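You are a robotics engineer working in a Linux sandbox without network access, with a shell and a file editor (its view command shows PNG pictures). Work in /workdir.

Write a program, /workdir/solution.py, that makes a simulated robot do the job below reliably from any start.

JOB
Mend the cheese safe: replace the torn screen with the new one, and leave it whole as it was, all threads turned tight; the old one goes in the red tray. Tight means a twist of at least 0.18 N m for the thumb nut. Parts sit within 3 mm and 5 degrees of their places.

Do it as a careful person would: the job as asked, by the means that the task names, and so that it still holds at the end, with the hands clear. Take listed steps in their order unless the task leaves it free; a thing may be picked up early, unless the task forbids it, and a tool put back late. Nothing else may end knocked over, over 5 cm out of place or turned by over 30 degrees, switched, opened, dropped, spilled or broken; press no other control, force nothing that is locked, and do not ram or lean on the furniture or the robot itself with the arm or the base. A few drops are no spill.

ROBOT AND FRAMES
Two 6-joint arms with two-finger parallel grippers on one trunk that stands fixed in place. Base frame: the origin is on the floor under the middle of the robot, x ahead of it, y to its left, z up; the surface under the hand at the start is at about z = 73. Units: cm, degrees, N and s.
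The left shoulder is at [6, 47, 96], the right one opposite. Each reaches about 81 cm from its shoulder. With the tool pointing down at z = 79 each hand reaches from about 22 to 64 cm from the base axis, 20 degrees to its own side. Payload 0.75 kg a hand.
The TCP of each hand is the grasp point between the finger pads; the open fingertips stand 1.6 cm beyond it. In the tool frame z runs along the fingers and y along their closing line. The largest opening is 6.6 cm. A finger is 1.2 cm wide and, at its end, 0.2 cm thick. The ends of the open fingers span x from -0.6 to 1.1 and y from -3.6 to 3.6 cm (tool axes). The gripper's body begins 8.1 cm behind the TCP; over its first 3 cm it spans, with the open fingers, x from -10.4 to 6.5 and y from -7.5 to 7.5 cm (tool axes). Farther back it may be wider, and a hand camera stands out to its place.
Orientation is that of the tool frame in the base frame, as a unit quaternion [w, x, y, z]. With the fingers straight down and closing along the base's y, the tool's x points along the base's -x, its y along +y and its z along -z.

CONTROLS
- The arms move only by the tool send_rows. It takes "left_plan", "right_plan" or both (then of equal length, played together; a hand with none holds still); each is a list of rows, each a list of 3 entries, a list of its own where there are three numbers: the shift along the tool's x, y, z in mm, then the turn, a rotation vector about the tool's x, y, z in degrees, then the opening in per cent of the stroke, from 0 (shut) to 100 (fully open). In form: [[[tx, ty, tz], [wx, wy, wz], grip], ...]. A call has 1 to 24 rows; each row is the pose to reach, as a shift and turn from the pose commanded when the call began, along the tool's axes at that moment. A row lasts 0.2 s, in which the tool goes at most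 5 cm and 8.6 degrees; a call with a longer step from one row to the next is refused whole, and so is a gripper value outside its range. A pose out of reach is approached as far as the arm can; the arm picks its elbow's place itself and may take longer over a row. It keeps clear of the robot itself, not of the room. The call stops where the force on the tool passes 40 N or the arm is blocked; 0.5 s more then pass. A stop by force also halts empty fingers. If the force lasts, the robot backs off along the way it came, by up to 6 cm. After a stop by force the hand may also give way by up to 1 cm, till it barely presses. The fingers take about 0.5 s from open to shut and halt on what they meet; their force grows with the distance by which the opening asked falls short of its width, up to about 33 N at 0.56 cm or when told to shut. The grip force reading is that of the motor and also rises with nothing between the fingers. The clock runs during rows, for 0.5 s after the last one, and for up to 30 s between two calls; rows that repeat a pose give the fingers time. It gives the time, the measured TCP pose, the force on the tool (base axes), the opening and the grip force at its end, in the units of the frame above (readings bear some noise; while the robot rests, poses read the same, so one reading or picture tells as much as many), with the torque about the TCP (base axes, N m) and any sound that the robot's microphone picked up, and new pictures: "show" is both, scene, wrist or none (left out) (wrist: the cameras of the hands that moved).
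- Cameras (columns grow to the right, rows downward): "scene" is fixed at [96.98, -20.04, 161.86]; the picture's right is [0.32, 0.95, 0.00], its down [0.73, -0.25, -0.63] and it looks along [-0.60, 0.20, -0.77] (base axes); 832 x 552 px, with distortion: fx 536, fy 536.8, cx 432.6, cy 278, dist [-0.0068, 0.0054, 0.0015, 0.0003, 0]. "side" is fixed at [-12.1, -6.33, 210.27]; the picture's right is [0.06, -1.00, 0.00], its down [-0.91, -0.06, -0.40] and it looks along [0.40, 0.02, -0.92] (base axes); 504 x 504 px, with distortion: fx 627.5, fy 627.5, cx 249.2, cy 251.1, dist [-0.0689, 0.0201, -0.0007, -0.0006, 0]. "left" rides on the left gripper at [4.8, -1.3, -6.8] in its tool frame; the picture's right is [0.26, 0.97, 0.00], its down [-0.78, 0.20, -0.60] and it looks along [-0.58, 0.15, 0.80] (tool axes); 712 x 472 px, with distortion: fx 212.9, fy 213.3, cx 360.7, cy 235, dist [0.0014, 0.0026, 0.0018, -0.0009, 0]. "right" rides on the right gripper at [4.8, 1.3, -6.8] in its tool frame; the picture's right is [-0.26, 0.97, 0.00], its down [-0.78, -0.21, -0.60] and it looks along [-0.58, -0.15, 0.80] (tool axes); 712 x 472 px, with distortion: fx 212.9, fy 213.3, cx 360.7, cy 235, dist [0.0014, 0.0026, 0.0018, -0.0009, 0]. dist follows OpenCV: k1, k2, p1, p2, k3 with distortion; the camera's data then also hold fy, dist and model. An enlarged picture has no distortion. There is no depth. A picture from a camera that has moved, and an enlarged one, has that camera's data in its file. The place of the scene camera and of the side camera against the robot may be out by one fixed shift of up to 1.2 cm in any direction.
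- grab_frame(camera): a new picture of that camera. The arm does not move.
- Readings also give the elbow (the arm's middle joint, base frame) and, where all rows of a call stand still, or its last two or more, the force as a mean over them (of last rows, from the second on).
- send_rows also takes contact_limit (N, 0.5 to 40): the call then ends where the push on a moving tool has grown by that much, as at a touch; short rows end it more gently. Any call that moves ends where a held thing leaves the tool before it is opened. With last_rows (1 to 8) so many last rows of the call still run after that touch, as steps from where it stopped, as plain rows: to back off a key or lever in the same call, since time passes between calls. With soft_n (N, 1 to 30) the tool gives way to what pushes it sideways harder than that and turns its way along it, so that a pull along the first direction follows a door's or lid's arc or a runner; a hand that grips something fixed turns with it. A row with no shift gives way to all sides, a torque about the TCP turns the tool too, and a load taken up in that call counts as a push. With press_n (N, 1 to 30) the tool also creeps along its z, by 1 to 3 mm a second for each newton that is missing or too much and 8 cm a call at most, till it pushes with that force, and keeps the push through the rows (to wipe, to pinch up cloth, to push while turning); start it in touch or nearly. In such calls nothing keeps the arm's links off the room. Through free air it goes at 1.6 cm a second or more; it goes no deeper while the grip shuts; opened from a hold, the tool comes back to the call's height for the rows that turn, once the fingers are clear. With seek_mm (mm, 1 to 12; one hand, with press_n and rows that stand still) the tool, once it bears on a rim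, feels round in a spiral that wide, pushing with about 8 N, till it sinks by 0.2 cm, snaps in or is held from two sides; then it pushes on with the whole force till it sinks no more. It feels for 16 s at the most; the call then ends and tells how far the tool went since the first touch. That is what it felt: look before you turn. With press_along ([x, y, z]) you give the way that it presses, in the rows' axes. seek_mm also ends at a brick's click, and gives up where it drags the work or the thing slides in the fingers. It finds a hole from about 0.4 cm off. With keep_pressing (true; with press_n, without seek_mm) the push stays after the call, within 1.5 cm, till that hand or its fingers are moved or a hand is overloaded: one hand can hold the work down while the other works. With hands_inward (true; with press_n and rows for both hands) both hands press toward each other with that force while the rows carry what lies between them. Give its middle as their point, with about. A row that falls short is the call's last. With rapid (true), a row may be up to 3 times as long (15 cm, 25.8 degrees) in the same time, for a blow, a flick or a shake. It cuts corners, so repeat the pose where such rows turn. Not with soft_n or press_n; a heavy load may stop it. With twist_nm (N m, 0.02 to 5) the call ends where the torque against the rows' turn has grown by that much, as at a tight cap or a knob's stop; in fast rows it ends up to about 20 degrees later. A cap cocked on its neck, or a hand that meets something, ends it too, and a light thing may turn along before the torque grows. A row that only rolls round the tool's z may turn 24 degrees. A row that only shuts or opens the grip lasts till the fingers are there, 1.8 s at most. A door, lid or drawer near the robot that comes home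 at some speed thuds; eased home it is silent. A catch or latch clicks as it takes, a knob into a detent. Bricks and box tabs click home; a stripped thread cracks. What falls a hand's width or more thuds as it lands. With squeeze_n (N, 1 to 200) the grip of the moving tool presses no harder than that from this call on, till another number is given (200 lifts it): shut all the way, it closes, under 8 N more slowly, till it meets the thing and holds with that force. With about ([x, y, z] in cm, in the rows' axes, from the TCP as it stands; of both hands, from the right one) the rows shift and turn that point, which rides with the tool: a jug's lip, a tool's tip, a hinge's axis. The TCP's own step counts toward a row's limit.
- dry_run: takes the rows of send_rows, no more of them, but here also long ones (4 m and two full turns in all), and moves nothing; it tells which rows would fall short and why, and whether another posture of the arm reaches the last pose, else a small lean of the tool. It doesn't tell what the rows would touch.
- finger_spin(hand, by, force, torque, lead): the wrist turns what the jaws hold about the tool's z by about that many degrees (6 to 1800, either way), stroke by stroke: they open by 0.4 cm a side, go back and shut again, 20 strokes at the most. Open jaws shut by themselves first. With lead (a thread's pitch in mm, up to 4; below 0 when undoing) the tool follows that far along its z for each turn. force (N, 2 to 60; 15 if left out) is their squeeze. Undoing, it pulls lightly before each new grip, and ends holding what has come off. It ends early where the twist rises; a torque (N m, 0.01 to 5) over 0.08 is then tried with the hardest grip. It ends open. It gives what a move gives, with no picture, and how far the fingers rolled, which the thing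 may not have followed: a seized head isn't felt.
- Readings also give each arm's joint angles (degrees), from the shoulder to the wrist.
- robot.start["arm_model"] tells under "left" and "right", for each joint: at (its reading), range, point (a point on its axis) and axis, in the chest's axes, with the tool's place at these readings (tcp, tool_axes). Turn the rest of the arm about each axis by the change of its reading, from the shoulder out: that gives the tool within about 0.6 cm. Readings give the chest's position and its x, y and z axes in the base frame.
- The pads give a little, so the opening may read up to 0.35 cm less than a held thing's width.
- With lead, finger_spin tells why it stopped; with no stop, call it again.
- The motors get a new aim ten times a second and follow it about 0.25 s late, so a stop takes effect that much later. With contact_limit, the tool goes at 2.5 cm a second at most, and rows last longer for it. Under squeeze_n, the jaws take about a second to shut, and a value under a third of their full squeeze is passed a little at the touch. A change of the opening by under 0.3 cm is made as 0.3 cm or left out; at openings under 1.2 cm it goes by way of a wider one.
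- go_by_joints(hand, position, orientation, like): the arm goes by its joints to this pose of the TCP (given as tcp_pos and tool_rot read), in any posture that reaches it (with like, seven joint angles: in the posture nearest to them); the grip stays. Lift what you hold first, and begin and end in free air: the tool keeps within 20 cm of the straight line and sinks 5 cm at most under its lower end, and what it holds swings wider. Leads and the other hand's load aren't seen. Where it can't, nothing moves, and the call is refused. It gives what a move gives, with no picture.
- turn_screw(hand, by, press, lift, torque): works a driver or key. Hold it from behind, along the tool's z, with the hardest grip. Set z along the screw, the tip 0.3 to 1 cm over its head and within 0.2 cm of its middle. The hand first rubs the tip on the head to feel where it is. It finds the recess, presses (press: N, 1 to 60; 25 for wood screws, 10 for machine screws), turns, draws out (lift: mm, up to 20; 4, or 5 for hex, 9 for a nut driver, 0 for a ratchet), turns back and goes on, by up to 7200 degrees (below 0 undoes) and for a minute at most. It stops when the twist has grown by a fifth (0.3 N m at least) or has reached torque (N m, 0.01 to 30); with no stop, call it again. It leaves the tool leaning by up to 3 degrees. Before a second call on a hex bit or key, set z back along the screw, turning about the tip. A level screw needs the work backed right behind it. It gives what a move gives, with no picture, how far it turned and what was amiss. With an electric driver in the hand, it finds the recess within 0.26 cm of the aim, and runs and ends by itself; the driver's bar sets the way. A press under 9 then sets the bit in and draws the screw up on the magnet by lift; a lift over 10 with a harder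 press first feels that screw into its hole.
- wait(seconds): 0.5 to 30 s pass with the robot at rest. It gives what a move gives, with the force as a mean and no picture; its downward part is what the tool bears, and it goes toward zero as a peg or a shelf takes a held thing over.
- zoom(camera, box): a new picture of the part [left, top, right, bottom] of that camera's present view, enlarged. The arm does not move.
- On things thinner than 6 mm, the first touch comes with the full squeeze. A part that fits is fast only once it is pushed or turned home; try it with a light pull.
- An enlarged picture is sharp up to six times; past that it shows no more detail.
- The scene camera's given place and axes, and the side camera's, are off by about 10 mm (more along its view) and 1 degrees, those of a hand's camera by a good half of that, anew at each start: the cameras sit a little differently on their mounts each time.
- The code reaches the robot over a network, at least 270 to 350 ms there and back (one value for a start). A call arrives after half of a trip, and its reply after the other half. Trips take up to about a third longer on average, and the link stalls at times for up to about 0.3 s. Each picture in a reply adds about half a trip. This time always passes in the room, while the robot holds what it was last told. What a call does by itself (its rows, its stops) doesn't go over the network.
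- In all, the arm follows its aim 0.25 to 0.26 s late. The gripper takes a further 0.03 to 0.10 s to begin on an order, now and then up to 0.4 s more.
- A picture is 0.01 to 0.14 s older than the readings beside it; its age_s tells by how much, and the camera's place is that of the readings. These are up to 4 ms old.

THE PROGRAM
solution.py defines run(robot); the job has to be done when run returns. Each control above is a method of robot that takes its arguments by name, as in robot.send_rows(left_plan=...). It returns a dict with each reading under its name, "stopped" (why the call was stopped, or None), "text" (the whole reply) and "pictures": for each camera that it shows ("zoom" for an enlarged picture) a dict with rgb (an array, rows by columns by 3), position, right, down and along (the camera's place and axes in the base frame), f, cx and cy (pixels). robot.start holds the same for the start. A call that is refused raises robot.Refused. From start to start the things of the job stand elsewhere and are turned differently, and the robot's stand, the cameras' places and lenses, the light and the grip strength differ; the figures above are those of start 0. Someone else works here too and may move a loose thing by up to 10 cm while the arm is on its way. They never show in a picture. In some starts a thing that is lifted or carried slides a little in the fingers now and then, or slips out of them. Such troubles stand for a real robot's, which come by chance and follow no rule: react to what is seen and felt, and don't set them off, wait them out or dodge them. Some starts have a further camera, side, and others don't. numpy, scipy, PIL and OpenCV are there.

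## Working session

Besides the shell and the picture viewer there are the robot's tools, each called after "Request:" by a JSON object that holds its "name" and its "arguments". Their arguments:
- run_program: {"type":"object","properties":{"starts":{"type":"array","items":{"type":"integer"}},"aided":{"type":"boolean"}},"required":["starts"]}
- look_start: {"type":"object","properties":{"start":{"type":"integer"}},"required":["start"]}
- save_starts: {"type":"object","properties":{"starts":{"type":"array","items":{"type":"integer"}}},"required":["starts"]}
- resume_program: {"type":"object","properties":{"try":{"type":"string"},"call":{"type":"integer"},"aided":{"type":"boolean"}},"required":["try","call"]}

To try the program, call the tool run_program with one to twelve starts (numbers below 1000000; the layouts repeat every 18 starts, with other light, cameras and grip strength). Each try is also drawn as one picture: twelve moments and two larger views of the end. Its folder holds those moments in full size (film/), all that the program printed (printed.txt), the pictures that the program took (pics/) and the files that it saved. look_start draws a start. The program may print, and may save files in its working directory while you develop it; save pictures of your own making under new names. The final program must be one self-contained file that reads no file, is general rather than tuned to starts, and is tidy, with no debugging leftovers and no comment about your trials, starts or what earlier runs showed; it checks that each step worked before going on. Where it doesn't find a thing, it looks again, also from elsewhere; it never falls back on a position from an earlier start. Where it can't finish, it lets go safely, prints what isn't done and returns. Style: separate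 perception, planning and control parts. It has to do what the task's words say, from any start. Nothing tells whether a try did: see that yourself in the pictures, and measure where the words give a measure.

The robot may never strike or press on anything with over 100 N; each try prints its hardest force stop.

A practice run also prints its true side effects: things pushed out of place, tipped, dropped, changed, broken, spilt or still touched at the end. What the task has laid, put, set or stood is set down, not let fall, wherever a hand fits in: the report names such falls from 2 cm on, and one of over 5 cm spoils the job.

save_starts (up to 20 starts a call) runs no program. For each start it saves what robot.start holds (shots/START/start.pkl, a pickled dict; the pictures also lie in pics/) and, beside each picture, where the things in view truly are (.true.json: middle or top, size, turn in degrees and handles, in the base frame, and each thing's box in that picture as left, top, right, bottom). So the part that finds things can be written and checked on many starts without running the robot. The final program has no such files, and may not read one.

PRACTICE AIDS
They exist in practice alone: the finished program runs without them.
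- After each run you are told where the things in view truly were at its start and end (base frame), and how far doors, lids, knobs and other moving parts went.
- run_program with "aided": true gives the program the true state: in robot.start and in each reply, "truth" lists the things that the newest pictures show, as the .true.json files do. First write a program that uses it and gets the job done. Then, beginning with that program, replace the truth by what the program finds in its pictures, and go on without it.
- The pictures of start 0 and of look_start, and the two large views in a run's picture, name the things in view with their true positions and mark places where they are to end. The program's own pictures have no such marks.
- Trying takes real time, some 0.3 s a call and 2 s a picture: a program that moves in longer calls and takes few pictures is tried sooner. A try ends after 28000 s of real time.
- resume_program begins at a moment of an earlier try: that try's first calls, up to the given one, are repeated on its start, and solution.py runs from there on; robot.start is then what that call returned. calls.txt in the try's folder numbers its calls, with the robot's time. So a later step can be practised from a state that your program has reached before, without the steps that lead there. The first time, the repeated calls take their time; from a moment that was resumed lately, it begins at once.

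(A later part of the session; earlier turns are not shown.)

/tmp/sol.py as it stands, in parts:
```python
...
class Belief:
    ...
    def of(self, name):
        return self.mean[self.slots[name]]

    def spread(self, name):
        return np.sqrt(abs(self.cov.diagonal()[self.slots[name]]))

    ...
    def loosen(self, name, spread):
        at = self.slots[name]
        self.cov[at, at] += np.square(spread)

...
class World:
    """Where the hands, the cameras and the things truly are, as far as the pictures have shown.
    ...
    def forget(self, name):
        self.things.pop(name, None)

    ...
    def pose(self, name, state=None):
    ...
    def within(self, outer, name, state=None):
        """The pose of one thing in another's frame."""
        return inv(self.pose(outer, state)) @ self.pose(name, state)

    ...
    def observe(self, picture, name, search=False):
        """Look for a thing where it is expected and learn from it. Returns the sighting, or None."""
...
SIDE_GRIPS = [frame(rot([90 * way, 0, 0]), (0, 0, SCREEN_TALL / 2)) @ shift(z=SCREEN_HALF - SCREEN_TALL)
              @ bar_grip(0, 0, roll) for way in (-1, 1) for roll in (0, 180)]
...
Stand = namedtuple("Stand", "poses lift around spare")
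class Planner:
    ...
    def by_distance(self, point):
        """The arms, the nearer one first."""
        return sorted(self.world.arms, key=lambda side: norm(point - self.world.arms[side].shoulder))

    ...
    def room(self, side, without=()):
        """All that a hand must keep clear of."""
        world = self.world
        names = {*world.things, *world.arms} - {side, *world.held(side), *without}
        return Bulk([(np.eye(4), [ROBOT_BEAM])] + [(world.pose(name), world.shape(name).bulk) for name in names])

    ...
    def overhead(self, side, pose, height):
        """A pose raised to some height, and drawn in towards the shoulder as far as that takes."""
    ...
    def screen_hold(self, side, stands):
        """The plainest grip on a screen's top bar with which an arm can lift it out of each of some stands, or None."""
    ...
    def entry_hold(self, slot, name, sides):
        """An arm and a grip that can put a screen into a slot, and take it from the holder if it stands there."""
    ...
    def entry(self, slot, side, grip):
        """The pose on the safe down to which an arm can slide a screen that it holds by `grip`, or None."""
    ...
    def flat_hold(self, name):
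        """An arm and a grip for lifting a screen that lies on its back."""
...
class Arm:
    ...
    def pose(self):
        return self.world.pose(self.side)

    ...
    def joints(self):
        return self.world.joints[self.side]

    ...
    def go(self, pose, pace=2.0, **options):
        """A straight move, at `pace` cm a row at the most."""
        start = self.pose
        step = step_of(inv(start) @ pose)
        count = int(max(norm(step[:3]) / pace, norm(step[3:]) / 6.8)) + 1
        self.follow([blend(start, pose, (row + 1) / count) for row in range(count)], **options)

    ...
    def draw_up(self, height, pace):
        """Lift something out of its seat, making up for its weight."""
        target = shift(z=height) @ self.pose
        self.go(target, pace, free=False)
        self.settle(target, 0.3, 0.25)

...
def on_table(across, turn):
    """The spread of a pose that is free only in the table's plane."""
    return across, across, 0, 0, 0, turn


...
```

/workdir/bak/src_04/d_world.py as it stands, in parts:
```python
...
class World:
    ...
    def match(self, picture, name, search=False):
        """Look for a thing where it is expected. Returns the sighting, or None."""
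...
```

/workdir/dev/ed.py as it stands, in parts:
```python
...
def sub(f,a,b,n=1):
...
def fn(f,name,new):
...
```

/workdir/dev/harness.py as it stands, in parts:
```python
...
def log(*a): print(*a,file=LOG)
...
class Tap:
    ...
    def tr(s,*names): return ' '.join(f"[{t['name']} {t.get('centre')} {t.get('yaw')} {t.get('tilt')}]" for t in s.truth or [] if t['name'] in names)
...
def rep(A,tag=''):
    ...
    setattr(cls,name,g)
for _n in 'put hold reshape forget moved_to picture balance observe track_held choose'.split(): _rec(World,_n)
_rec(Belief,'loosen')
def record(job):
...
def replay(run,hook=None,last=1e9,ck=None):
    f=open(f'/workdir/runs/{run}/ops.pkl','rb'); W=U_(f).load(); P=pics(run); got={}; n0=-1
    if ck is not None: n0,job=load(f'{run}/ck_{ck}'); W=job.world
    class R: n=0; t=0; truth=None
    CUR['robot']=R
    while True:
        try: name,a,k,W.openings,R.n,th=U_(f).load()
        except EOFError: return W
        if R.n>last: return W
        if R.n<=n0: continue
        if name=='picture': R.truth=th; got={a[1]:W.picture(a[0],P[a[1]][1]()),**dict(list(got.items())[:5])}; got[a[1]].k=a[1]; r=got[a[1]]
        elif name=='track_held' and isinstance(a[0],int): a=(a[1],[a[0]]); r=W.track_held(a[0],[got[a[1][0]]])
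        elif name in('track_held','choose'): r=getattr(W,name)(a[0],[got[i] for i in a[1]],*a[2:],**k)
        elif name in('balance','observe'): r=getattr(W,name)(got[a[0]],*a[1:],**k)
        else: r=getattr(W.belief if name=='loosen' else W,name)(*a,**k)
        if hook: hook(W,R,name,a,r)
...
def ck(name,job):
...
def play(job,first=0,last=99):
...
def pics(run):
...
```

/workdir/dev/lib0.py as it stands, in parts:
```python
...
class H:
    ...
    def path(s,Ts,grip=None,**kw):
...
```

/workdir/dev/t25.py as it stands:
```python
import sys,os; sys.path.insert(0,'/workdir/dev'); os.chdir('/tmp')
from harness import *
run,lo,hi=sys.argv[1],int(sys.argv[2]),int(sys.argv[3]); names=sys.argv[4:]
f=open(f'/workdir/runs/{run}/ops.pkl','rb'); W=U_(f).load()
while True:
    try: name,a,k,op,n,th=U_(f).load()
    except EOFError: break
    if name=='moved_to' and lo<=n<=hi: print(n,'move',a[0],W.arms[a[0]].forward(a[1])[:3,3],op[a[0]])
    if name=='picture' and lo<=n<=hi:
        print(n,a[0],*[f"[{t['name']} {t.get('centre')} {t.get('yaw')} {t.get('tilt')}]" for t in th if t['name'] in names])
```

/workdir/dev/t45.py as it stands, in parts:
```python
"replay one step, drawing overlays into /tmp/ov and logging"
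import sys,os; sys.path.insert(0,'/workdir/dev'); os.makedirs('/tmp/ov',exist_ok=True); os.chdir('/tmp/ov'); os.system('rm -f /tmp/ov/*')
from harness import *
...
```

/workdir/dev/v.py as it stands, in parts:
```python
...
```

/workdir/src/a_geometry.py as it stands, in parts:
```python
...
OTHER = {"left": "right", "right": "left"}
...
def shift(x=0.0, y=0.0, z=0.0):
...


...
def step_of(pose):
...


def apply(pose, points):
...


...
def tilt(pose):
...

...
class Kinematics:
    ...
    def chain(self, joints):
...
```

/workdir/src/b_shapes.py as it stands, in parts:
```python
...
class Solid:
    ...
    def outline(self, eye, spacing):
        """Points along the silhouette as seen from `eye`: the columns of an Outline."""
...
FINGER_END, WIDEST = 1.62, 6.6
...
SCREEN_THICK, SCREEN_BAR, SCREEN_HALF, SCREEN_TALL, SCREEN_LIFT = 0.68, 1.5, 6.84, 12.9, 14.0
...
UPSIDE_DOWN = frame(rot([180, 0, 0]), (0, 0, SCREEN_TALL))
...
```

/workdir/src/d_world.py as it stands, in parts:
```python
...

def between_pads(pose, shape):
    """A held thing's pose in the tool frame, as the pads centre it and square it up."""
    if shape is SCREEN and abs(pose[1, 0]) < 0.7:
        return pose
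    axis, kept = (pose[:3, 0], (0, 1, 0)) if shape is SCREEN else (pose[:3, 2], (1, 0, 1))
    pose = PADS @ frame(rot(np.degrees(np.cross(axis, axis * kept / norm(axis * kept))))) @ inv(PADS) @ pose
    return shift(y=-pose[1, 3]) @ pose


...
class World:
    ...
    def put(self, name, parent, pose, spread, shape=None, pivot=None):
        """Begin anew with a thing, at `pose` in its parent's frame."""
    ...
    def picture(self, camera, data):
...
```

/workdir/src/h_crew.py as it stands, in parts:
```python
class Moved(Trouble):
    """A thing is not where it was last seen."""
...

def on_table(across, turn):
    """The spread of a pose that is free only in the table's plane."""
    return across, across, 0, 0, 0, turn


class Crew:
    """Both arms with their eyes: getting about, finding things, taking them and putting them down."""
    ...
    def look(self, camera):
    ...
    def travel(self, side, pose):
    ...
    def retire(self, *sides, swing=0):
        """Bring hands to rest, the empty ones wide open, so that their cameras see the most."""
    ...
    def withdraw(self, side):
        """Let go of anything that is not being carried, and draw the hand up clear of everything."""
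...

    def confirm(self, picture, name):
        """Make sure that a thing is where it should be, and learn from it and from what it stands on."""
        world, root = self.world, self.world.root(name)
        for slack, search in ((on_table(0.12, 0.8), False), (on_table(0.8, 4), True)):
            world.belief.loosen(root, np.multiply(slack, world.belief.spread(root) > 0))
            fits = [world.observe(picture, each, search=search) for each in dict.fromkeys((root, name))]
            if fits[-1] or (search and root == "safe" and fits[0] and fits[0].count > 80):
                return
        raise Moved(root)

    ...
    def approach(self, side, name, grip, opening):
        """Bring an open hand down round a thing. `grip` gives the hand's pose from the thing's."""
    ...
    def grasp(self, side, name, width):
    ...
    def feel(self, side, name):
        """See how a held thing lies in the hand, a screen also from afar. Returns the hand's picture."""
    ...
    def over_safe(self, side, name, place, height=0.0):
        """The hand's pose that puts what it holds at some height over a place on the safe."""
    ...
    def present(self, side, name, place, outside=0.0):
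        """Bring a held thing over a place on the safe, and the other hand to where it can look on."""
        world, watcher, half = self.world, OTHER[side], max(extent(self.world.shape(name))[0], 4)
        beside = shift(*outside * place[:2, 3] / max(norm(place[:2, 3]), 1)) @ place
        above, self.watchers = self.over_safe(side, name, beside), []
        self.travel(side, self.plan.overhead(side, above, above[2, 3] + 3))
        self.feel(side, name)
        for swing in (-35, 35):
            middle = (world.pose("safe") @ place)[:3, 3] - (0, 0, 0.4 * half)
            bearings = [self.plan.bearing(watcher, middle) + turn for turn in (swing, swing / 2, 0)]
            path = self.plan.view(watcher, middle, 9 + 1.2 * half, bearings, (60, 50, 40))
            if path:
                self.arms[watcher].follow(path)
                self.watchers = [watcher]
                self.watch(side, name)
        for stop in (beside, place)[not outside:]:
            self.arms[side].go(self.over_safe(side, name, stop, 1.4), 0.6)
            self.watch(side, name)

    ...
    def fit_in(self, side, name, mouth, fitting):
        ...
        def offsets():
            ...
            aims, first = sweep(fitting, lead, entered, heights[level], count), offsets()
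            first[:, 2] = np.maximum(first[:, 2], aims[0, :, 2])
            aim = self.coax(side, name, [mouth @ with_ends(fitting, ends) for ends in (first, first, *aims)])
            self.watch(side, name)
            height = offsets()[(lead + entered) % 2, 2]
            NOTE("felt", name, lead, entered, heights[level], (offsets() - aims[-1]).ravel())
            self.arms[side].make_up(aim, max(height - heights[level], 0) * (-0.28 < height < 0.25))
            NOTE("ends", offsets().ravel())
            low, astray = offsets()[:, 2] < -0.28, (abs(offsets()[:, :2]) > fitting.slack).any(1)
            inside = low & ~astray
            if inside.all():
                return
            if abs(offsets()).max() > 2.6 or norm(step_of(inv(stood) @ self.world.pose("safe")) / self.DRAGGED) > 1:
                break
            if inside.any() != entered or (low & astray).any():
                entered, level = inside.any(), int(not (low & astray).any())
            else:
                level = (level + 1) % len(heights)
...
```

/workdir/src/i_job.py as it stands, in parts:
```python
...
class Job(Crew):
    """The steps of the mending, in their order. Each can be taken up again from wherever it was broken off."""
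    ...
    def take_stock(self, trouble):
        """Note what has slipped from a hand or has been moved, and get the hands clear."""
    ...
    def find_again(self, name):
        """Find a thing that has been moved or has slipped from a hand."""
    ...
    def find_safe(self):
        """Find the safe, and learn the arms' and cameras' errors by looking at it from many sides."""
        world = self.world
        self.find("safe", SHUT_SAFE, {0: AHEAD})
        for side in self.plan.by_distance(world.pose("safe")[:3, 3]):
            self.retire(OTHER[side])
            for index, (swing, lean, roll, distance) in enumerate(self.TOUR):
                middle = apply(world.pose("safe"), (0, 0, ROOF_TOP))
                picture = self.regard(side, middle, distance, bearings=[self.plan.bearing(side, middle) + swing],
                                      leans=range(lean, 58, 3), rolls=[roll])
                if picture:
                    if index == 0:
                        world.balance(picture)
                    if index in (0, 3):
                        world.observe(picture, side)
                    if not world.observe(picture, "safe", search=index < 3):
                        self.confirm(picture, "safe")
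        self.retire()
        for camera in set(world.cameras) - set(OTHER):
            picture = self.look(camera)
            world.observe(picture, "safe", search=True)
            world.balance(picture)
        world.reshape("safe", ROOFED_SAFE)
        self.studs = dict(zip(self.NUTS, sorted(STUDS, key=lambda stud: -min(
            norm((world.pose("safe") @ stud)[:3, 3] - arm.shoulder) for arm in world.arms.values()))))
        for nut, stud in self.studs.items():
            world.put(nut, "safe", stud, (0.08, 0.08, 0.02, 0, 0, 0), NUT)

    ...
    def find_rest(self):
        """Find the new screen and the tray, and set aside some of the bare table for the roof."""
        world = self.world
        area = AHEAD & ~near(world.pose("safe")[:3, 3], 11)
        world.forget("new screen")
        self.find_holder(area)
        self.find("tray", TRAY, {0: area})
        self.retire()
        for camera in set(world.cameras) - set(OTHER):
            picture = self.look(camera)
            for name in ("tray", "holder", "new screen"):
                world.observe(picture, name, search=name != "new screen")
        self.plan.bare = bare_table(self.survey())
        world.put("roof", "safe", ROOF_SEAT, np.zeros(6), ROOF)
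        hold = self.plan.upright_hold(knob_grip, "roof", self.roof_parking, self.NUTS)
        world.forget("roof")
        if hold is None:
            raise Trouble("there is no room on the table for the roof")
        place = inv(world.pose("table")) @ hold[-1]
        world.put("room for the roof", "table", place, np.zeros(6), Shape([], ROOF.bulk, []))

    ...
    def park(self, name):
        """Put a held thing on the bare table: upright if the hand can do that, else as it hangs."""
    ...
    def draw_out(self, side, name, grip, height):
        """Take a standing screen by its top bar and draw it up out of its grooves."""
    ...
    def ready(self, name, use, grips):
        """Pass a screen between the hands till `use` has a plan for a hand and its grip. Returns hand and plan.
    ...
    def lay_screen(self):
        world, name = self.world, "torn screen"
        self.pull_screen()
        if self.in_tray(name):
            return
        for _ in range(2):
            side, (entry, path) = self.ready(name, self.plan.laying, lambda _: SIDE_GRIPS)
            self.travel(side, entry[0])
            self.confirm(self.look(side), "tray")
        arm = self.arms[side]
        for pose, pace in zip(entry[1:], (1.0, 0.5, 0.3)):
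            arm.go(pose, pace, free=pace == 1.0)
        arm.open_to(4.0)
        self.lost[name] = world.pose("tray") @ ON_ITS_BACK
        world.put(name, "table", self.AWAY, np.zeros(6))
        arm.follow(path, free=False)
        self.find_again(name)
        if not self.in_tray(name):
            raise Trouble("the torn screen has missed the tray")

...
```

View /tmp/m.png

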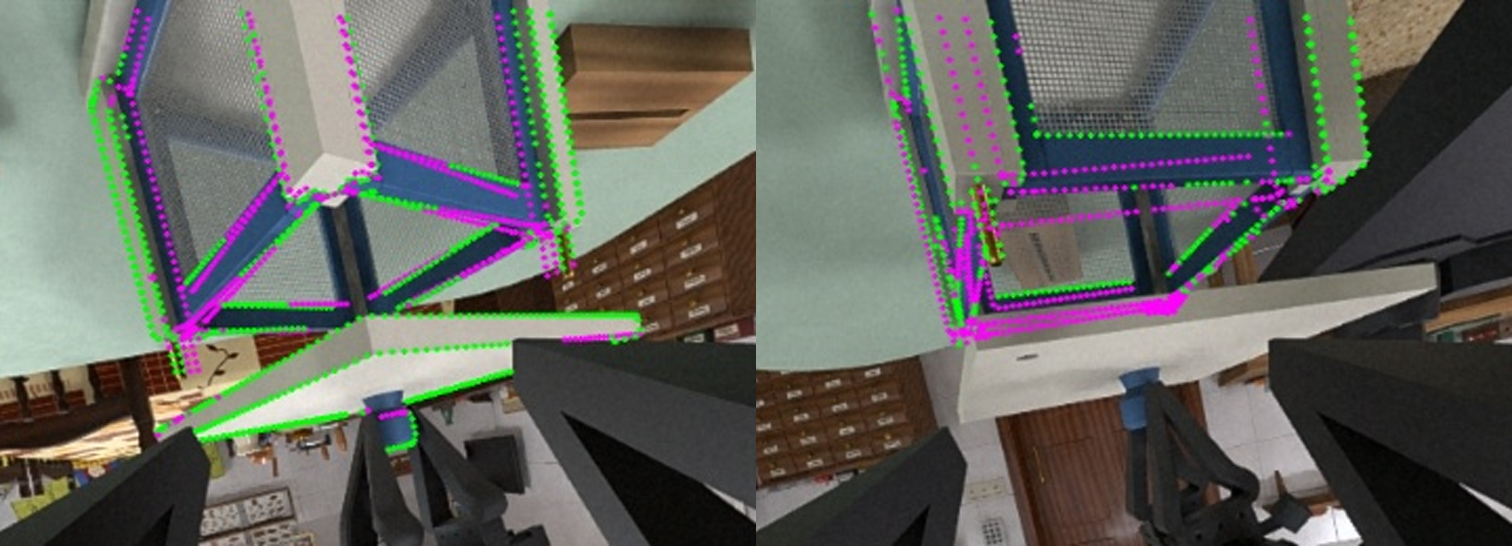

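```bash
cd /workdir && cat > dev/t46.py <<'E'
import sys,os; sys.path.insert(0,'/workdir/dev'); os.chdir('/tmp')
from harness import *
SAVE[0]=False
run=sys.argv[1]; P=pics(run)
class Done(Exception): pass
def hook(W,R,op,a,r):
    if op=='picture' and a[1] in map(int,sys.argv[3:]):
        b=W.belief; cam=a[0]; print('pic',a,'joints',W.joints[cam],'offs',b.of(cam),b.spread(cam))
        for k in (0,2,4,8):
            W.belief=deepcopy(b); W.belief.loosen(cam+' play',k*World.JOINT_PLAY); W.belief.loosen('safe',on_table(.12,.8))
            p0=W.pose(cam); s=W.observe(r,'safe',search=True)
            print(k,s and np.round(s,2),'play',W.belief.of(cam+' play'),'hand',step_of(inv(p0)@W.pose(cam)))
        W.belief=b
replay(run,hook,last=max(map(int,sys.argv[3:])),ck=sys.argv[2])
E
python dev/t46.py 034_start101 8 364 402; python dev/t46.py 034_start119 8 366; sed -n '/^class Kinematics/,$p' src/a_geometry.py
```

```text
pic ('right', 364) joints [ 86.15  13.87 109.03 -69.54  56.77 110.29] offs [ 1.75  0.53  0.02 -4.04 -0.89  1.82] [0.07 0.12 0.16 0.06 0.09 0.19]
0 [  0.66 298.    16.7 ] play [-0.03  0.25  0.27 -0.17  0.28 -0.05] hand [ 0.24 -0.23  0.13  0.5  -0.05 -0.55]
2 [  0.75 343.    11.29] play [ 0.01  0.44  0.41 -0.61  0.45  0.45] hand [ 0.3  -0.24  0.2   0.6  -0.34 -0.53]
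4 [  0.74 339.     5.51] play [ 0.1   0.5   0.52 -0.84  0.58  0.81] hand [ 0.36 -0.25  0.2   0.64 -0.49 -0.5 ]
8 [  0.73 335.     1.79] play [ 0.18  0.51  0.6  -0.94  0.65  0.99] hand [ 0.4  -0.25  0.17  0.65 -0.55 -0.5 ]
pic ('right', 402) joints [ 85.94  14.05 109.03 -69.81  56.57 110.1 ] offs [ 1.71  0.56 -0.02 -3.99 -0.86  1.75] [0.06 0.11 0.14 0.05 0.08 0.18]
0 [  0.64 294.    14.88] play [-0.03  0.25  0.24 -0.17  0.23  0.01] hand [ 0.23 -0.2   0.14  0.43 -0.03 -0.47]
2 [  0.73 336.    10.09] play [-0.05  0.43  0.36 -0.56  0.43  0.52] hand [ 0.27 -0.25  0.22  0.62 -0.3  -0.38]
4 [  0.74 340.     5.41] play [-0.    0.53  0.45 -0.82  0.56  0.92] hand [ 0.32 -0.28  0.25  0.7  -0.47 -0.31]
8 [  0.74 339.     1.74] play [ 0.07  0.53  0.53 -0.9   0.66  1.1 ] hand [ 0.35 -0.29  0.23  0.74 -0.53 -0.29]
pic ('right', 366) joints [ 85.65  14.23 108.89 -69.76  56.85 110.96] offs [ 1.5   0.46  0.21 -4.18 -1.01  1.37] [0.06 0.12 0.15 0.06 0.08 0.18]
0 [  0.73 354.    22.84] play [-0.07  0.28  0.31 -0.04  0.34  0.11] hand [ 0.29 -0.31  0.16  0.64  0.05 -0.31]
2 [  0.77 376.    10.83] play [-0.07  0.41  0.43 -0.32  0.54  0.59] hand [ 0.33 -0.36  0.23  0.83 -0.16 -0.18]
4 [  0.78 380.     4.74] play [-0.01  0.45  0.52 -0.49  0.65  0.89] hand [ 0.37 -0.38  0.23  0.89 -0.26 -0.13]
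8 [  0.78 379.     1.51] play [ 0.04  0.42  0.63 -0.58  0.68  1.05] hand [ 0.4  -0.4   0.21  0.89 -0.31 -0.13]
class Kinematics:
    """One arm's six joints, from the robot's own description."""
    JOINTS = [0, 1, 3, 4, 5, 6]
    FULL_STRETCH = 61.0
    GIVE = np.array([0, 0.023, 0.019, 0.05, 0.04, 0.5])

    def __init__(self, start, side):
        model = start["arm_model"][side]
        chest = frame(squared_up(start["chest axes"]), start["chest position"])
        self.home = np.array(model["at"])[self.JOINTS]
        self.limits = np.array(model["range"])[self.JOINTS]
        self.points = apply(chest, np.array(model["point"])[self.JOINTS])
        axes = np.array(model["axis"])[self.JOINTS] @ chest[:3, :3].T
        self.axes = axes / norm(axes, axis=1)[:, None]
        self.tool = chest @ frame(squared_up(model["tool_axes"]), model["tcp"])
        self.shoulder = self.points[1]
        self.wrist = apply(inv(self.tool), self.points[4])

    def chain(self, joints):
        links = [np.eye(4)]
        for axis, point, angle in zip(self.axes, self.points, joints - self.home):
            turn = rot(axis * angle)
            links.append(links[-1] @ frame(turn, point - turn @ point))
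        return links

    def forward(self, joints):
        return self.chain(joints)[-1] @ self.tool

    def jacobian(self, joints):
        links = self.chain(joints)
        tool = links[-1] @ self.tool
        axes = np.array([link[:3, :3] @ axis for link, axis in zip(links, self.axes)])
        points = np.array([apply(link, point) for link, point in zip(links, self.points)])
        return tool, np.vstack([np.radians(np.cross(axes, tool[:3, 3] - points)).T, axes.T])

    def posture(self, pose):
        """The joint angles for a pose, with the elbow up and the wrist bent down."""
        axes, wrist = self.axes, apply(pose, self.wrist) - self.shoulder
        upper, lower = self.points[2] - self.shoulder, self.points[4] - self.points[2]
        bend = (wrist @ wrist - upper @ upper - lower @ lower) / (2 * norm(upper) * norm(lower))
        turns = np.zeros(6)
        turns[0] = angle_about(axes[0], upper + lower, wrist)
        turns[2] = np.degrees(np.arccos(np.clip(bend, -1, 0.998))) - angle_about(axes[2], upper, lower)
        turns[1] = angle_about(axes[1], upper + rot(axes[2] * turns[2]) @ lower, rot(-axes[0] * turns[0]) @ wrist)
        rest = (inv(self.chain(self.home + turns)[-1]) @ pose @ inv(self.tool))[:3, :3]
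        along = rest @ axes[5]
        turns[4] = np.degrees(np.arccos(np.clip(axes[3] @ along, -1, 1))) - angle_about(axes[4], axes[3], axes[5])
        turns[3] = angle_about(axes[3], rot(axes[4] * turns[4]) @ axes[5], along)
        turns[5] = turn_of(rot(-axes[4] * turns[4]) @ rot(-axes[3] * turns[3]) @ rest) @ axes[5]
        return wrap(self.home + turns)

    def inverse(self, pose):
        """The posture, made exact."""
        joints = self.posture(pose)
        tool, jacobian = self.jacobian(joints)
        error = np.r_[pose[:3, 3] - tool[:3, 3], turn_of(pose @ inv(tool))]
        return joints + np.clip(np.linalg.solve(jacobian, error), -0.5, 0.5)

    def refined(self, joints, position):
        """Coarse joint readings, corrected by the finer reading of the tool's position."""
        tool, jacobian = self.jacobian(joints)
        return joints + np.linalg.pinv(jacobian[:3]) @ (position - tool[:3, 3])

    def stretch(self, pose):
        """How far the wrist is from the shoulder."""
        return norm(apply(pose, self.wrist) - self.shoulder)

    def manages(self, pose, joints):
        """Whether a pose, with its posture, is within reach and keeps the wrist from turning over."""
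        within = (joints > self.limits[:, 0] + 1) & (joints < self.limits[:, 1] - 1)
        return within.all() and joints[4] > 8 and abs(joints[3]) < 125 and self.stretch(pose) < self.FULL_STRETCH

    def sag(self, joints):
        """How far the soft joints give under the arm's own weight."""
        tool, jacobian = self.jacobian(joints)
        weight = tool[:3, :3] @ [-1.5, 0, -12]
        levers = -np.degrees(jacobian[2]) - np.cross(jacobian[3:].T, weight)[:, 2]
        return self.GIVE * levers
```

```bash
cd /workdir && sed -n '513,523p' runs/034_start104/calls.txt | tr '\n' ';'; cat > dev/t47.py <<'E'
import sys,os; sys.path.insert(0,'/workdir/dev'); os.chdir('/tmp')
from harness import *
SAVE[0]=False
run=sys.argv[1]; lo,hi=int(sys.argv[3]),int(sys.argv[4])
def hook(W,R,op,a,r):
    if op=='moved_to' and R.n>=lo:
        s=a[0]; K=W.arms[s]; L=K.chain(W.joints[s]); p=W.pose(s)
        print(R.n,s,'tcp',p[:3,3],'z',p[:3,2],'x',p[:3,0],'elbow',apply(L[2],K.points[2]),'wrist',apply(L[4],K.points[4]))
replay(run,hook,last=hi,ck=sys.argv[2])
E
python dev/t47.py 034_start104 7 513 519; ls runs/034_start104/pics | grep png | tail -6 | tr '\n' ' '; ls runs/034_start104/film
```

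```text
513 1212.8 s grab_frame;514 1218.9 s grab_frame;515 1219.4 s grab_frame;516 1224.1 s send_rows;517 1224.5 s grab_frame;518 1225.0 s grab_frame;519 1227.0 s send_rows;520 1228.3 s wait;521 1230.4 s send_rows;522 1232.5 s send_rows;516 left tcp [ 35.97   1.68 104.82] z [ 0.34 -0.22 -0.92] x [-0.77  0.5  -0.4 ] elbow [ 14.29  31.97 121.32] wrist [ 28.74   5.73 122.85]
519 right tcp [ 40.9   -1.66 101.14] z [-0.13  0.5  -0.85] x [ 0.1  -0.85 -0.52] elbow [ 21.89 -32.55 117.78] wrist [ 44.06 -12.35 118.31]
519 left tcp [ 35.07   1.14 104.27] z [ 0.32 -0.22 -0.92] x [-0.76  0.52 -0.39] elbow [ 14.09  31.74 121.25] wrist [ 28.12   5.25 122.34]
562_right.png 564_right.png 565_left.png 566_scene.png 568_left.png 569_scene.png 00_0s.png
01_51s.png
02_125s.png
03_188s.png
04_387s.png
05_601s.png
06_705s.png
07_791s.png
08_911s.png
09_1032s.png
10_1219s.png
11_1233s.png
```

```bash
cd /workdir && python - <<'E'
import sys; sys.path.insert(0,'dev')
from ed import *
fn('d_world.py','choose','''
    def best_of(self, name, trials, enough):
        """Settle on the one of some ways of observing a thing that the pictures bear out best. Returns its sightings.

        The first is favoured, and is taken at once if its sightings are good `enough`.
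        """
        before, outcomes = self.belief, []
        for trial in trials:
            self.belief = deepcopy(before)
            seen = trial()
            merit = sum(each.share ** 2 * each.count * np.exp(-each.surprise / 80) for each in seen if each)
            outcomes.append((merit * (1 if outcomes else 1.15), self.belief, self.things[name], seen))
            if len(outcomes) == 1 and enough(seen):
                break
        _, self.belief, self.things[name], seen = max(outcomes, key=lambda outcome: outcome[0])
        return seen

    def choose(self, name, pictures, guesses, share):
        """Settle on the best guess at a thing's pose, or on the first if every picture shows a share of its outline.

        Each guess holds the arguments of `put`, or none for the present belief, and tells whether to search round it.
        """
        def trial(*guess):
            if guess[:-1]:
                self.put(name, *guess[:-1])
            return [self.observe(picture, name, guess[-1]) for picture in pictures]

        return self.best_of(name, [partial(trial, *guess) for guess in guesses],
                            lambda seen: all(each and each.share > share for each in seen))

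    def recheck(self, picture, name):
        """Observe what a thing stands on, then the thing. If they fit poorly, they or the arm may be farther off."""
        root = self.root(name)

        def trial(slack, play):
            self.belief.loosen(root, np.multiply(slack, self.belief.spread(root) > 0))
            if picture.camera in self.arms:
                self.belief.loosen(picture.camera + " play", play * self.JOINT_PLAY)
            return [self.observe(picture, each, play > 0) for each in dict.fromkeys((root, name))]

        return self.best_of(name, [partial(trial, on_table(0.12, 0.8), 0), partial(trial, on_table(0.8, 4), 3)],
                            lambda seen: seen[-1] and all(each.share > 0.6 > each.surprise / 40
                                                          for each in seen if each))
''')
sub('h_crew.py','''def on_table(across, turn):
    """The spread of a pose that is free only in the table's plane."""
    return across, across, 0, 0, 0, turn


''','')
sub('d_world.py','''def between_pads(''','''def on_table(across, turn):
    """The spread of a pose that is free only in the table's plane."""
    return across, across, 0, 0, 0, turn


def between_pads(''')
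fn('h_crew.py','confirm','''
    def confirm(self, picture, name):
        """Make sure that a thing is where it should be, or at least the safe that holds it."""
        root, seen = self.world.root(name), self.world.recheck(picture, name)
        if not (seen[-1] or (root == "safe" and seen[0] and seen[0].count > 80)):
            raise Moved(root)
''')
sub('h_crew.py','''        above, self.watchers = self.over_safe(side, name, beside), []
''','''        above, self.watchers, change = self.over_safe(side, name, beside), [], self.plan.setbacks % 3
        self.retire(watcher)
''')
sub('h_crew.py','''        for swing in (-35, 35):
            middle = (world''','''        for swing in ((-35, 35), (25, -25), (-45, 15))[change]:
            middle = (world''')
sub('h_crew.py','9 + 1.2 * half, bearings','9 + 1.2 * half + 1.5 * change, bearings')
sub('i_job.py','''            self.travel(side, entry[0])
''','''            self.retire(OTHER[side])
            self.travel(side, entry[0])
''')
s=open('dev/harness.py').read()
s=s.replace("observe track_held choose'.split()","observe track_held choose recheck'.split()").replace("elif name in('balance','observe'):","elif name in('balance','observe','recheck'):")
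open('dev/harness.py','w').write(s)
E
grep -h -B0 "SETBACK\| found \| right " runs/034_start1{13,14,22}/log.txt | grep "^n" | sed 's/  */ /g' | cut -c1-140; python dev/v.py 034_start116 8 8 -q | grep "ends\|take\|pushed" | sed 's/visionerr.*//; s/^n[0-9]* t[0-9.]* //; s/ends //' | tr '\n' ' ' | cut -c1-2500
```

```text
n66 t127.6 plan right 42 -21.84 110.16
n135 t352.4 grasp first nut right 2.5 32.4
n253 t598.1 SETBACK Stopped('the left arm stopped in row 7 (left hand): the held thing left the tool; the commanded pose is now the measured
n259 t608.1 found torn screen safe [ 38.29 8.63 75.12 -0.1 -0.2 -18.3 ] 0.22
n292 t660.3 grasp torn screen right 0.59 32.7
n314 t705.4 found torn screen table [ 56.21 -27.87 73.24 -18.53 -88.02 -18.14] 89.45
n323 t722.2 SETBACK Moved('the holder is not where it was')
n335 t744.6 found holder table [64.01 22.35 72.63 0. 0. 2.52] 0.0
n595 t1276.4 take first nut right 55.36 24
n605 t1294.2 grasp first nut right 2.44 32.9
n636 t1351.1 plan right 36 -21.13 110.87
n66 t123.3 plan right 42 -10.77 105.23
n141 t349.1 grasp first nut right 2.47 33.0
n204 t497.1 SETBACK Stopped('the left arm stopped in row 4 (left hand): the held thing left the tool; the commanded pose is now the measured
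n212 t513.4 found second nut safe [32. 13.07 89.74 0.13 0.26 7.05] 0.29
n230 t549.6 SETBACK Stopped('the left arm stopped in row 18 (left hand): the held thing left the tool; the commanded pose is now the measure
n287 t652.9 SETBACK Stopped('the left arm stopped in row 4 (left hand): the held thing left the tool; the commanded pose is now the measured
n296 t668.3 found roof table [40.06 5.36 90.39 0.11 0.18 15.61] 0.21
n351 t757.8 grasp torn screen right 0.58 32.9
n375 t805.3 found torn screen table [ 60.18 -30.61 73.67 -66.05 -73.21 -67.19] 90.99
n654 t1374.4 take first nut right 16.42 36
n666 t1393.2 grasp first nut right 2.48 33.4
n697 t1448.6 plan right 42 -3.21 100.79
n151 t377.9 plan right 24 -11.33 144.67
n210 t585.4 grasp second nut right 2.48 33.2
n289 t724.5 grasp torn screen right 0.58 33.1
n312 t768.9 found torn screen table [ 70.72 -18.36 73.8 -33.68 -85.22 -33.81] 89.87
n439 t1027.5 take second nut right 41.93 18
n450 t1048.4 grasp second nut right 2.45 32.9
n485 t1120.5 plan right 24 -10.96 145.04
n552 t1380.3 SETBACK Stopped('the right arm stopped in row 2 (right hand): the held thing left the tool; the commanded pose is now the measu
n555 t1385.8 plan right 18 -11.45 144.55
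take roof right 6.6 18 [-0.03 0.03 0.5 -0.13 -0.03 1.67]  [0.03 -0.02 0.1 0.02 0.01 1.23]  [-0.03 0.18 0.24 -0.12 0.1 0.71]  [-0. 0.09 0.26 -0.03 0.06 0.36]  [-0.09 0.1 -0.39 -0.02 0.17 0.1 ]  [-0.16 -0.04 -0.3 -0.06 0.08 0.5 ]  [0.02 0.02 -0.24 0.08 0.08 0.14]  [0.1 -0.09 0.19 -0.01 -0.19 0.83]  [-0.01 0.13 0.27 -0.08 0.06 0.78]  [-0.02 0.14 0.11 0.03 0.19 0.16]  [-0.13 -0.12 0.01 -0.1 -0.09 0.12]  [0.04 -0.07 1. 0.05 -0.01 2.17]  [0.12 0.13 0.51 0.08 0.12 1.52]  [0.09 0.02 0.4 0.07 0.02 1.25]  [-0.06 0.09 0.21 -0.09 0.06 0.24]  [-0.07 -0.07 1.23 -0.19 -0.14 -0.05]  [-0.21 0.05 2.38 -0.13 0.17 1.21]  [0.1 0.12 1.82 0.1 0.17 0.66]  [-0. 0.01 0.94 -0.05 -0.04 0.56]  [-0.24 0. 0.31 -0.14 0.13 -0.7 ]  [0.14 0.1 0.87 0.04 0.04 -0.14]  [-0.14 -0.17 1.27 -0.16 -0.17 0.61]  [0.12 -0.08 0.34 -0.01 -0.21 0.34]  [0.19 -0.19 0.08 0.18 -0.2 0.12]  [0.03 -0.14 0.31 0.06 -0.11 0.34]  [0.03 -0.05 0.55 0.03 -0.01 1.66]  [-0.05 -0.05 0.32 -0.07 -0.03 1.24]  [0.03 0.15 0.07 0.04 0.16 0.49]  [0.02 0.15 0.62 -0.08 0.05 0.67]  [-0.17 0.21 0.07 -0.19 0.19 0.12]  [-0.1 0. 2.26 -0.06 0.08 1.13]  [0.07 -0.16 1.03 0.07 -0.14 0.28]  [0.15 -0.1 0.53 0.11 -0.14 0.26]  [-0.21 -0.15 0.41 -0.08 -0.01 0.5 ]  [-0.15 -0.05 0.17 -0.12 0. -0.68]  [0.16 0.14 0.46 0.03 0.04 -0.49]  [-0.09 -0.01 0.32 0.05 0.18 -0.87]  [-0.09 0.01 0.08 -0.04 0.1 -1.07]  [0. 0.17 0.28 -0.03 0.18 -0.86]  [0. 0.04 0.97 -0.13 -0.03 -0.33]  [-0.02 -0.03 0.22 0.01 0.03 -0.81]  [0.03 0.11 0.54 0.02 0.15 -0.71]  [-0.1 -0.11 -0.55 0.08 0.07 -0.89]  pushed -0.3 [0.04 -0.01 0.1 0.08 -0.26 0.05] [13.8 15.9 4.3] 
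```

```bash
cd /workdir && python - <<'E'
import glob,re
tot=0
for f in sorted(glob.glob('runs/0[23]*/log.txt')):
    L=open(f).read().splitlines(); run=f.split('/')[1]
    g=sum(' grasp ' in l for l in L); tot+=g
    for i,l in enumerate(L):
        if 'SETBACK' in l and ('left the tool' in l or 'lost what' in l) or 'INJECT' in l:
            prev=[x for x in L[:i] if re.match(r'n\d+ t\S+ (grasp|park|ends|stroke|nip|pushed)',x)][-1:]
            nxt=[x for x in L[i+1:] if re.match(r'n\d+ t\S+ (found|SETBACK)',x) and 'injected' not in x][:1]
            s=lambda x:re.sub(r'\s+',' ',x)
            print(run[:3],run[9:],'INJ '+s(l[12:]) if 'INJECT' in l else l.split()[0],'|',s(re.sub(r' t\S+','',prev[0],1))[:36] if prev else '','|',s(' '.join(nxt[0].split()[2:]))[:80] if nxt else '')
print('grasps',tot)
E
```

```text
023 2 n532 | n530 grasp first nut right 2.43 32.4 | found first nut [ 50.35 -46.93 72.86 0.81 -0.12 -90. ]
027 7 n505 | n470 ends [ 0.19 -3.45 4.32 -13.15 - | found safe [ 36.02 6.16 72.92 0. 0. -18.33]
028 10 n573 | n572 pushed 6.12 [-0.61 0.16 6.32 0. | 
028 14 n235 | n234 park second nut [ 52. -23. 73.2 | SETBACK Trouble('the second nut was not found')
028 17 n216 | n214 grasp roof left 2.69 32.5 | 
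028 6 n688 | n682 stroke second nut 0.6 [-0.17 -0 | SETBACK Stopped('the left arm stopped in row 8 (left hand): the held thing left 
028 6 n710 | n682 stroke second nut 0.6 [-0.17 -0 | SETBACK Stopped('the left arm stopped in row 7 (left hand): the held thing left 
028 6 n733 | n729 stroke second nut 0.6 [0.17 0.0 | SETBACK Stopped('the left arm stopped in row 12 (left hand): the held thing left
028 6 n769 | n764 stroke second nut 0.6 [-0.35 -0 | SETBACK Stopped('the left arm stopped in row 16 (left hand): the held thing left
028 6 n802 | n799 stroke second nut 0.6 [-0.17 -0 | 
029 5 n370 | n366 grasp roof left 2.69 32.2 | found roof [ 42.72 6.86 72.4 4.35 -12.79 -0.19]
030 0 n638 | n620 stroke second nut 0.09 [-0.1 0. | 
030 1 n408 | n406 grasp roof left 2.68 32.6 | found roof table [48.02 54.86 72.89 -0.13 0.09 15.43] 0.15
030 12 n125 | n123 grasp first nut left 2.48 32.8 | found first nut safe [44.13 13.01 90.08 0.03 -0.06 49.91] 0.07
030 12 n150 | n123 grasp first nut left 2.48 32.8 | found torn screen table [ 72.22 -20.74 74.05 -39.36 -84.29 -38.45] 90.69
030 17 n577 | n575 grasp first nut right 2.45 33.1 | found first nut table [ 46.28 -17.43 72.86 0. 0. -49.57] 0.0
030 8 n410 | n408 grasp second nut left 2.45 30.8 | found second nut table [ 32.36 21.12 73.53 -20.76 31.78 48.07] 36.81
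030 8 n531 | n527 stroke second nut 0.11 [ 0.01 - | SETBACK Moved('the first nut is not where it was')
030 8 n625 | n623 grasp first nut right 2.42 31.0 | found first nut table [ 39.63 -39.28 74.81 131.68 121.92 0.16] 179.45
032 22 INJ torn screen [ 46.24 -23.73 92.75] | n256 grasp torn screen right 0.58 32 | found torn screen table [ 40.17 -9.15 74.42 59.28 -79.7 71.65] 90.63
032 24 INJ new screen [53.04 31.91 93.95] | n318 grasp new screen left 0.58 32.6 | found new screen table [ 54.35 45.88 75.42 117.51 0.05 117.25] 89.27
032 26 INJ roof [ 59.02 -31.33 97.28] | n196 park roof [ 60. -37. 72.9] | found roof table [ 59.09 -31.27 72.91 -0.02 -0.08 -93.5 ] 0.08
032 27 INJ second nut [24.34 1.77 95.47] | n491 grasp second nut left 2.49 32.7 | found second nut table [45.02 18.95 73.96 -3.21 92.6 4.3 ] 92.63
032 28 n208 | n206 grasp second nut left 2.42 33.0 | found second nut safe [ 40.35 17.02 89.89 0.11 0.28 -35.71] 0.3
032 28 n233 | n206 grasp second nut left 2.42 33.0 | found torn screen table [ 61.08 -21.12 73.53 17.2 -88.33 17.48] 89.52
032 29 INJ new screen [39.73 14.72 95.65] | n290 grasp new screen left 0.59 33.0 | found new screen table [ 41.67 19.68 75.38 -61.11 -82.18 -85.71] 89.61
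032 31 n232 | n230 grasp roof left 2.69 33.3 | found roof safe [42.67 2.97 88.08 -0.01 0.16 13.43] 0.16
032 31 INJ torn screen [ 36.49 -21.5 89.32] | n295 grasp torn screen right 0.58 33 | found torn screen table [ 46.31 -31.1 75.11 -25.88 -86.19 -7.73] 89.9
034 113 n253 | n251 grasp torn screen left 0.59 33. | found torn screen safe [ 38.29 8.63 75.12 -0.1 -0.2 -18.3 ] 0.22
034 114 n204 | n201 grasp second nut left 2.48 33.1 | found second nut safe [32. 13.07 89.74 0.13 0.26 7.05] 0.29
034 114 n230 | n201 grasp second nut left 2.48 33.1 | SETBACK Stopped('the left arm stopped in row 4 (left hand): the held thing left 
034 114 n287 | n281 grasp roof left 2.68 32.8 | found roof table [40.06 5.36 90.39 0.11 0.18 15.61] 0.21
034 122 n552 | n538 stroke second nut 0.11 [-0.01 - | 
grasps 580<stdin>:11: DeprecationWarning: 'count' is passed as positional argument
```

```bash
cd /workdir && python dev/v.py 032_start24 7 7 -q | grep "^n" | cut -c1-120 | head -16; ls runs/032_start24/dbg_03[3-5]* | sed 's/.*dbg_//' | tr '\n' ' '; python dev/t25.py 032_start24 335 352 "new screen" "thumb nut" 2>&1 | cut -c1-170 | head -12
```

```text
n305 t685.0 hold left [-0. -0. 12.52 -127.28 -127.28 -0. ]
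n318 t707.0 grasp new screen left 0.58 32.6
n329 t721.3 SETBACK Stopped('injected drop')
n338 t751.3 found new screen table [54.35 45.88 75.42 117.51 0.05 117.25] 89.27
n349 t767.4 grasp new screen left 0.0 25.8
n350 t768.7 SETBACK Moved('the new screen is not where it was')
n356 t780.0 found new screen table [67.97 44.33 73.18 -2.81 -85.26 -6.56] 85.25
n366 t794.1 grasp new screen left 0.0 23.2
n367 t795.4 SETBACK Moved('the new screen is not where it was')
n373 t819.8 found new screen table [69.97 44.61 73.13 -2.55 -86.06 -5.43] 86.05
n383 t834.5 grasp new screen left 0.0 26.2
n384 t835.8 SETBACK Moved('the new screen is not where it was')
n390 t845.3 found new screen table [70.1 44.53 73.1 -2.63 -85.55 -6.11] 85.54
n400 t859.7 grasp new screen left 0.0 25.5
n401 t861.0 SETBACK Moved('the new screen is not where it was')
0332_left.jpg 0334_left.jpg 0336_left.jpg 0338_left.jpg 0341_left.jpg 0343_left.jpg 0345_left.jpg 0354_left.jpg 0356_left.jpg 0358_left.jpg 335 move left [50.52 33.31 87.91] 0.0
336 left [new screen [60.4, 45.4, 75.4] -99.0 90] [thumb nut [41.9, 29.4, 73.8] -173.0 0] [thumb nut [42.2, -14.7, 73.8] 41.0 0]
337 move left [57.86 43.43 90.9 ] 0.0
338 left [new screen [60.4, 45.4, 75.4] -99.0 90] [thumb nut [41.9, 29.4, 73.8] -173.0 0] [thumb nut [42.2, -14.7, 73.8] 41.0 0]
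339 move left [57.91 43.51 90.91] 0.0
340 move left [54.72 46.62 83.53] 3.5
341 left [new screen [60.4, 45.4, 75.4] -99.0 90] [thumb nut [41.9, 29.4, 73.8] -173.0 0] [thumb nut [42.2, -14.7, 73.8] 41.0 0]
342 move left [54.91 46.62 79.67] 3.5
343 left [new screen [60.4, 45.4, 75.4] -99.0 90] [thumb nut [41.9, 29.4, 73.8] -173.0 0] [thumb nut [42.2, -14.7, 73.8] 41.0 0]
344 move left [55.12 46.49 77.43] 3.5
345 left [new screen [60.4, 45.4, 75.4] -98.0 90] [thumb nut [41.9, 29.4, 73.8] -173.0 0] [thumb nut [42.2, -14.7, 73.8] 41.0 0]
346 move left [55.29 46.48 77.37] 3.43
```

```bash
cd /workdir && python - <<'E'
import sys; sys.path.insert(0,'dev')
from ed import *
sub('h_crew.py','''            low, astray = offsets()[:, 2] < -0.28, (abs(offsets()[:, :2]) > fitting.slack).any(1)
''','''            low = offsets()[:, 2] < -0.28 + 0.13 * entered * (np.arange(2) == lead)
            astray = (abs(offsets()[:, :2]) > fitting.slack).any(1)
''')
E
cat > solution.py <<'E'
import sys; sys.path.insert(0,'/workdir/dev')
from harness import *
def run(robot):
    r=Tap(robot); job=Job(r); record(job); W=job.world; name='new screen'
    if not play(job,0,1): return
    W.forget('room for the roof'); job.slot=0
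    side,grip=job.plan.entry_hold(0,name,job.plan.by_distance(W.pose(name)[:3,3])) if 0 else ('left',job.plan.screen_hold('left',[Stand([W.pose(name)],3,job.plan.room('left',(name,'right')),0)]))
    job.draw_out(side,name,grip,3); job.withdraw(side)
    try: job.park(name)
    except Trouble as t: log('park',repr(t))
    arm=job.arms[side]; job.lost[name]=W.pose(name); W.put(name,'table',job.AWAY,np.zeros(6)); job.retire()
    job.find_again(name); log(r.tr(name))
    for n in job.NUTS: W.forget(n)
    ck('flat',job); log(f'== flat n{r.n} t{r.t} real 0')
    for deep in (0.0,0.3,0.6,1.0):
        try:
            side,grip=job.plan.flat_hold(name); arm=job.arms[side]; job.retire(OTHER[side])
            job.approach(side,name,lambda pose: shift(z=0.9)@pose@grip,3.2); rep(arm,'over')
            tip=lambda: apply(W.within('table',side),(0.27,0,FINGER_END))[2]
            log('tip',tip(),'tilt of hand',180-tilt(arm.pose))
            arm.go(shift(z=-deep)@W.pose(name)@grip,0.25,free=False); rep(arm,'down'); log('deep',deep,'tip',tip(),r.tr(name))
            job.look(side)
            job.grasp(side,name,SCREEN_BAR); rep(arm,'shut'); log('tip',tip())
            arm.draw_up(3.6,0.4); job.feel(side,name); log('lifted',arm.opening,r.tr(name),step_of(W.within('table',name)))
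            arm.go(job.plan.overhead(side, arm.pose, arm.pose[2, 3] + 2), 1.0)
            def grips(taker):
                best, grip = job.plan.entry_hold(0, name, (taker, OTHER[taker]))
                return [grip, UPSIDE_DOWN @ grip] if best == taker else SIDE_GRIPS
            side,end=job.ready(name,partial(job.plan.entry,0),grips); log('READY',side,step_of(W.within(name,side)),r.tr(name)); print('ready',deep); return
        except Trouble as t:
            log('SETBACK',repr(t),r.tr(name)); job.take_stock(t); job.plan.setbacks=0
            if name in job.lost: job.find_again(name); log(r.tr(name))
E
```

```text
(no output)
```

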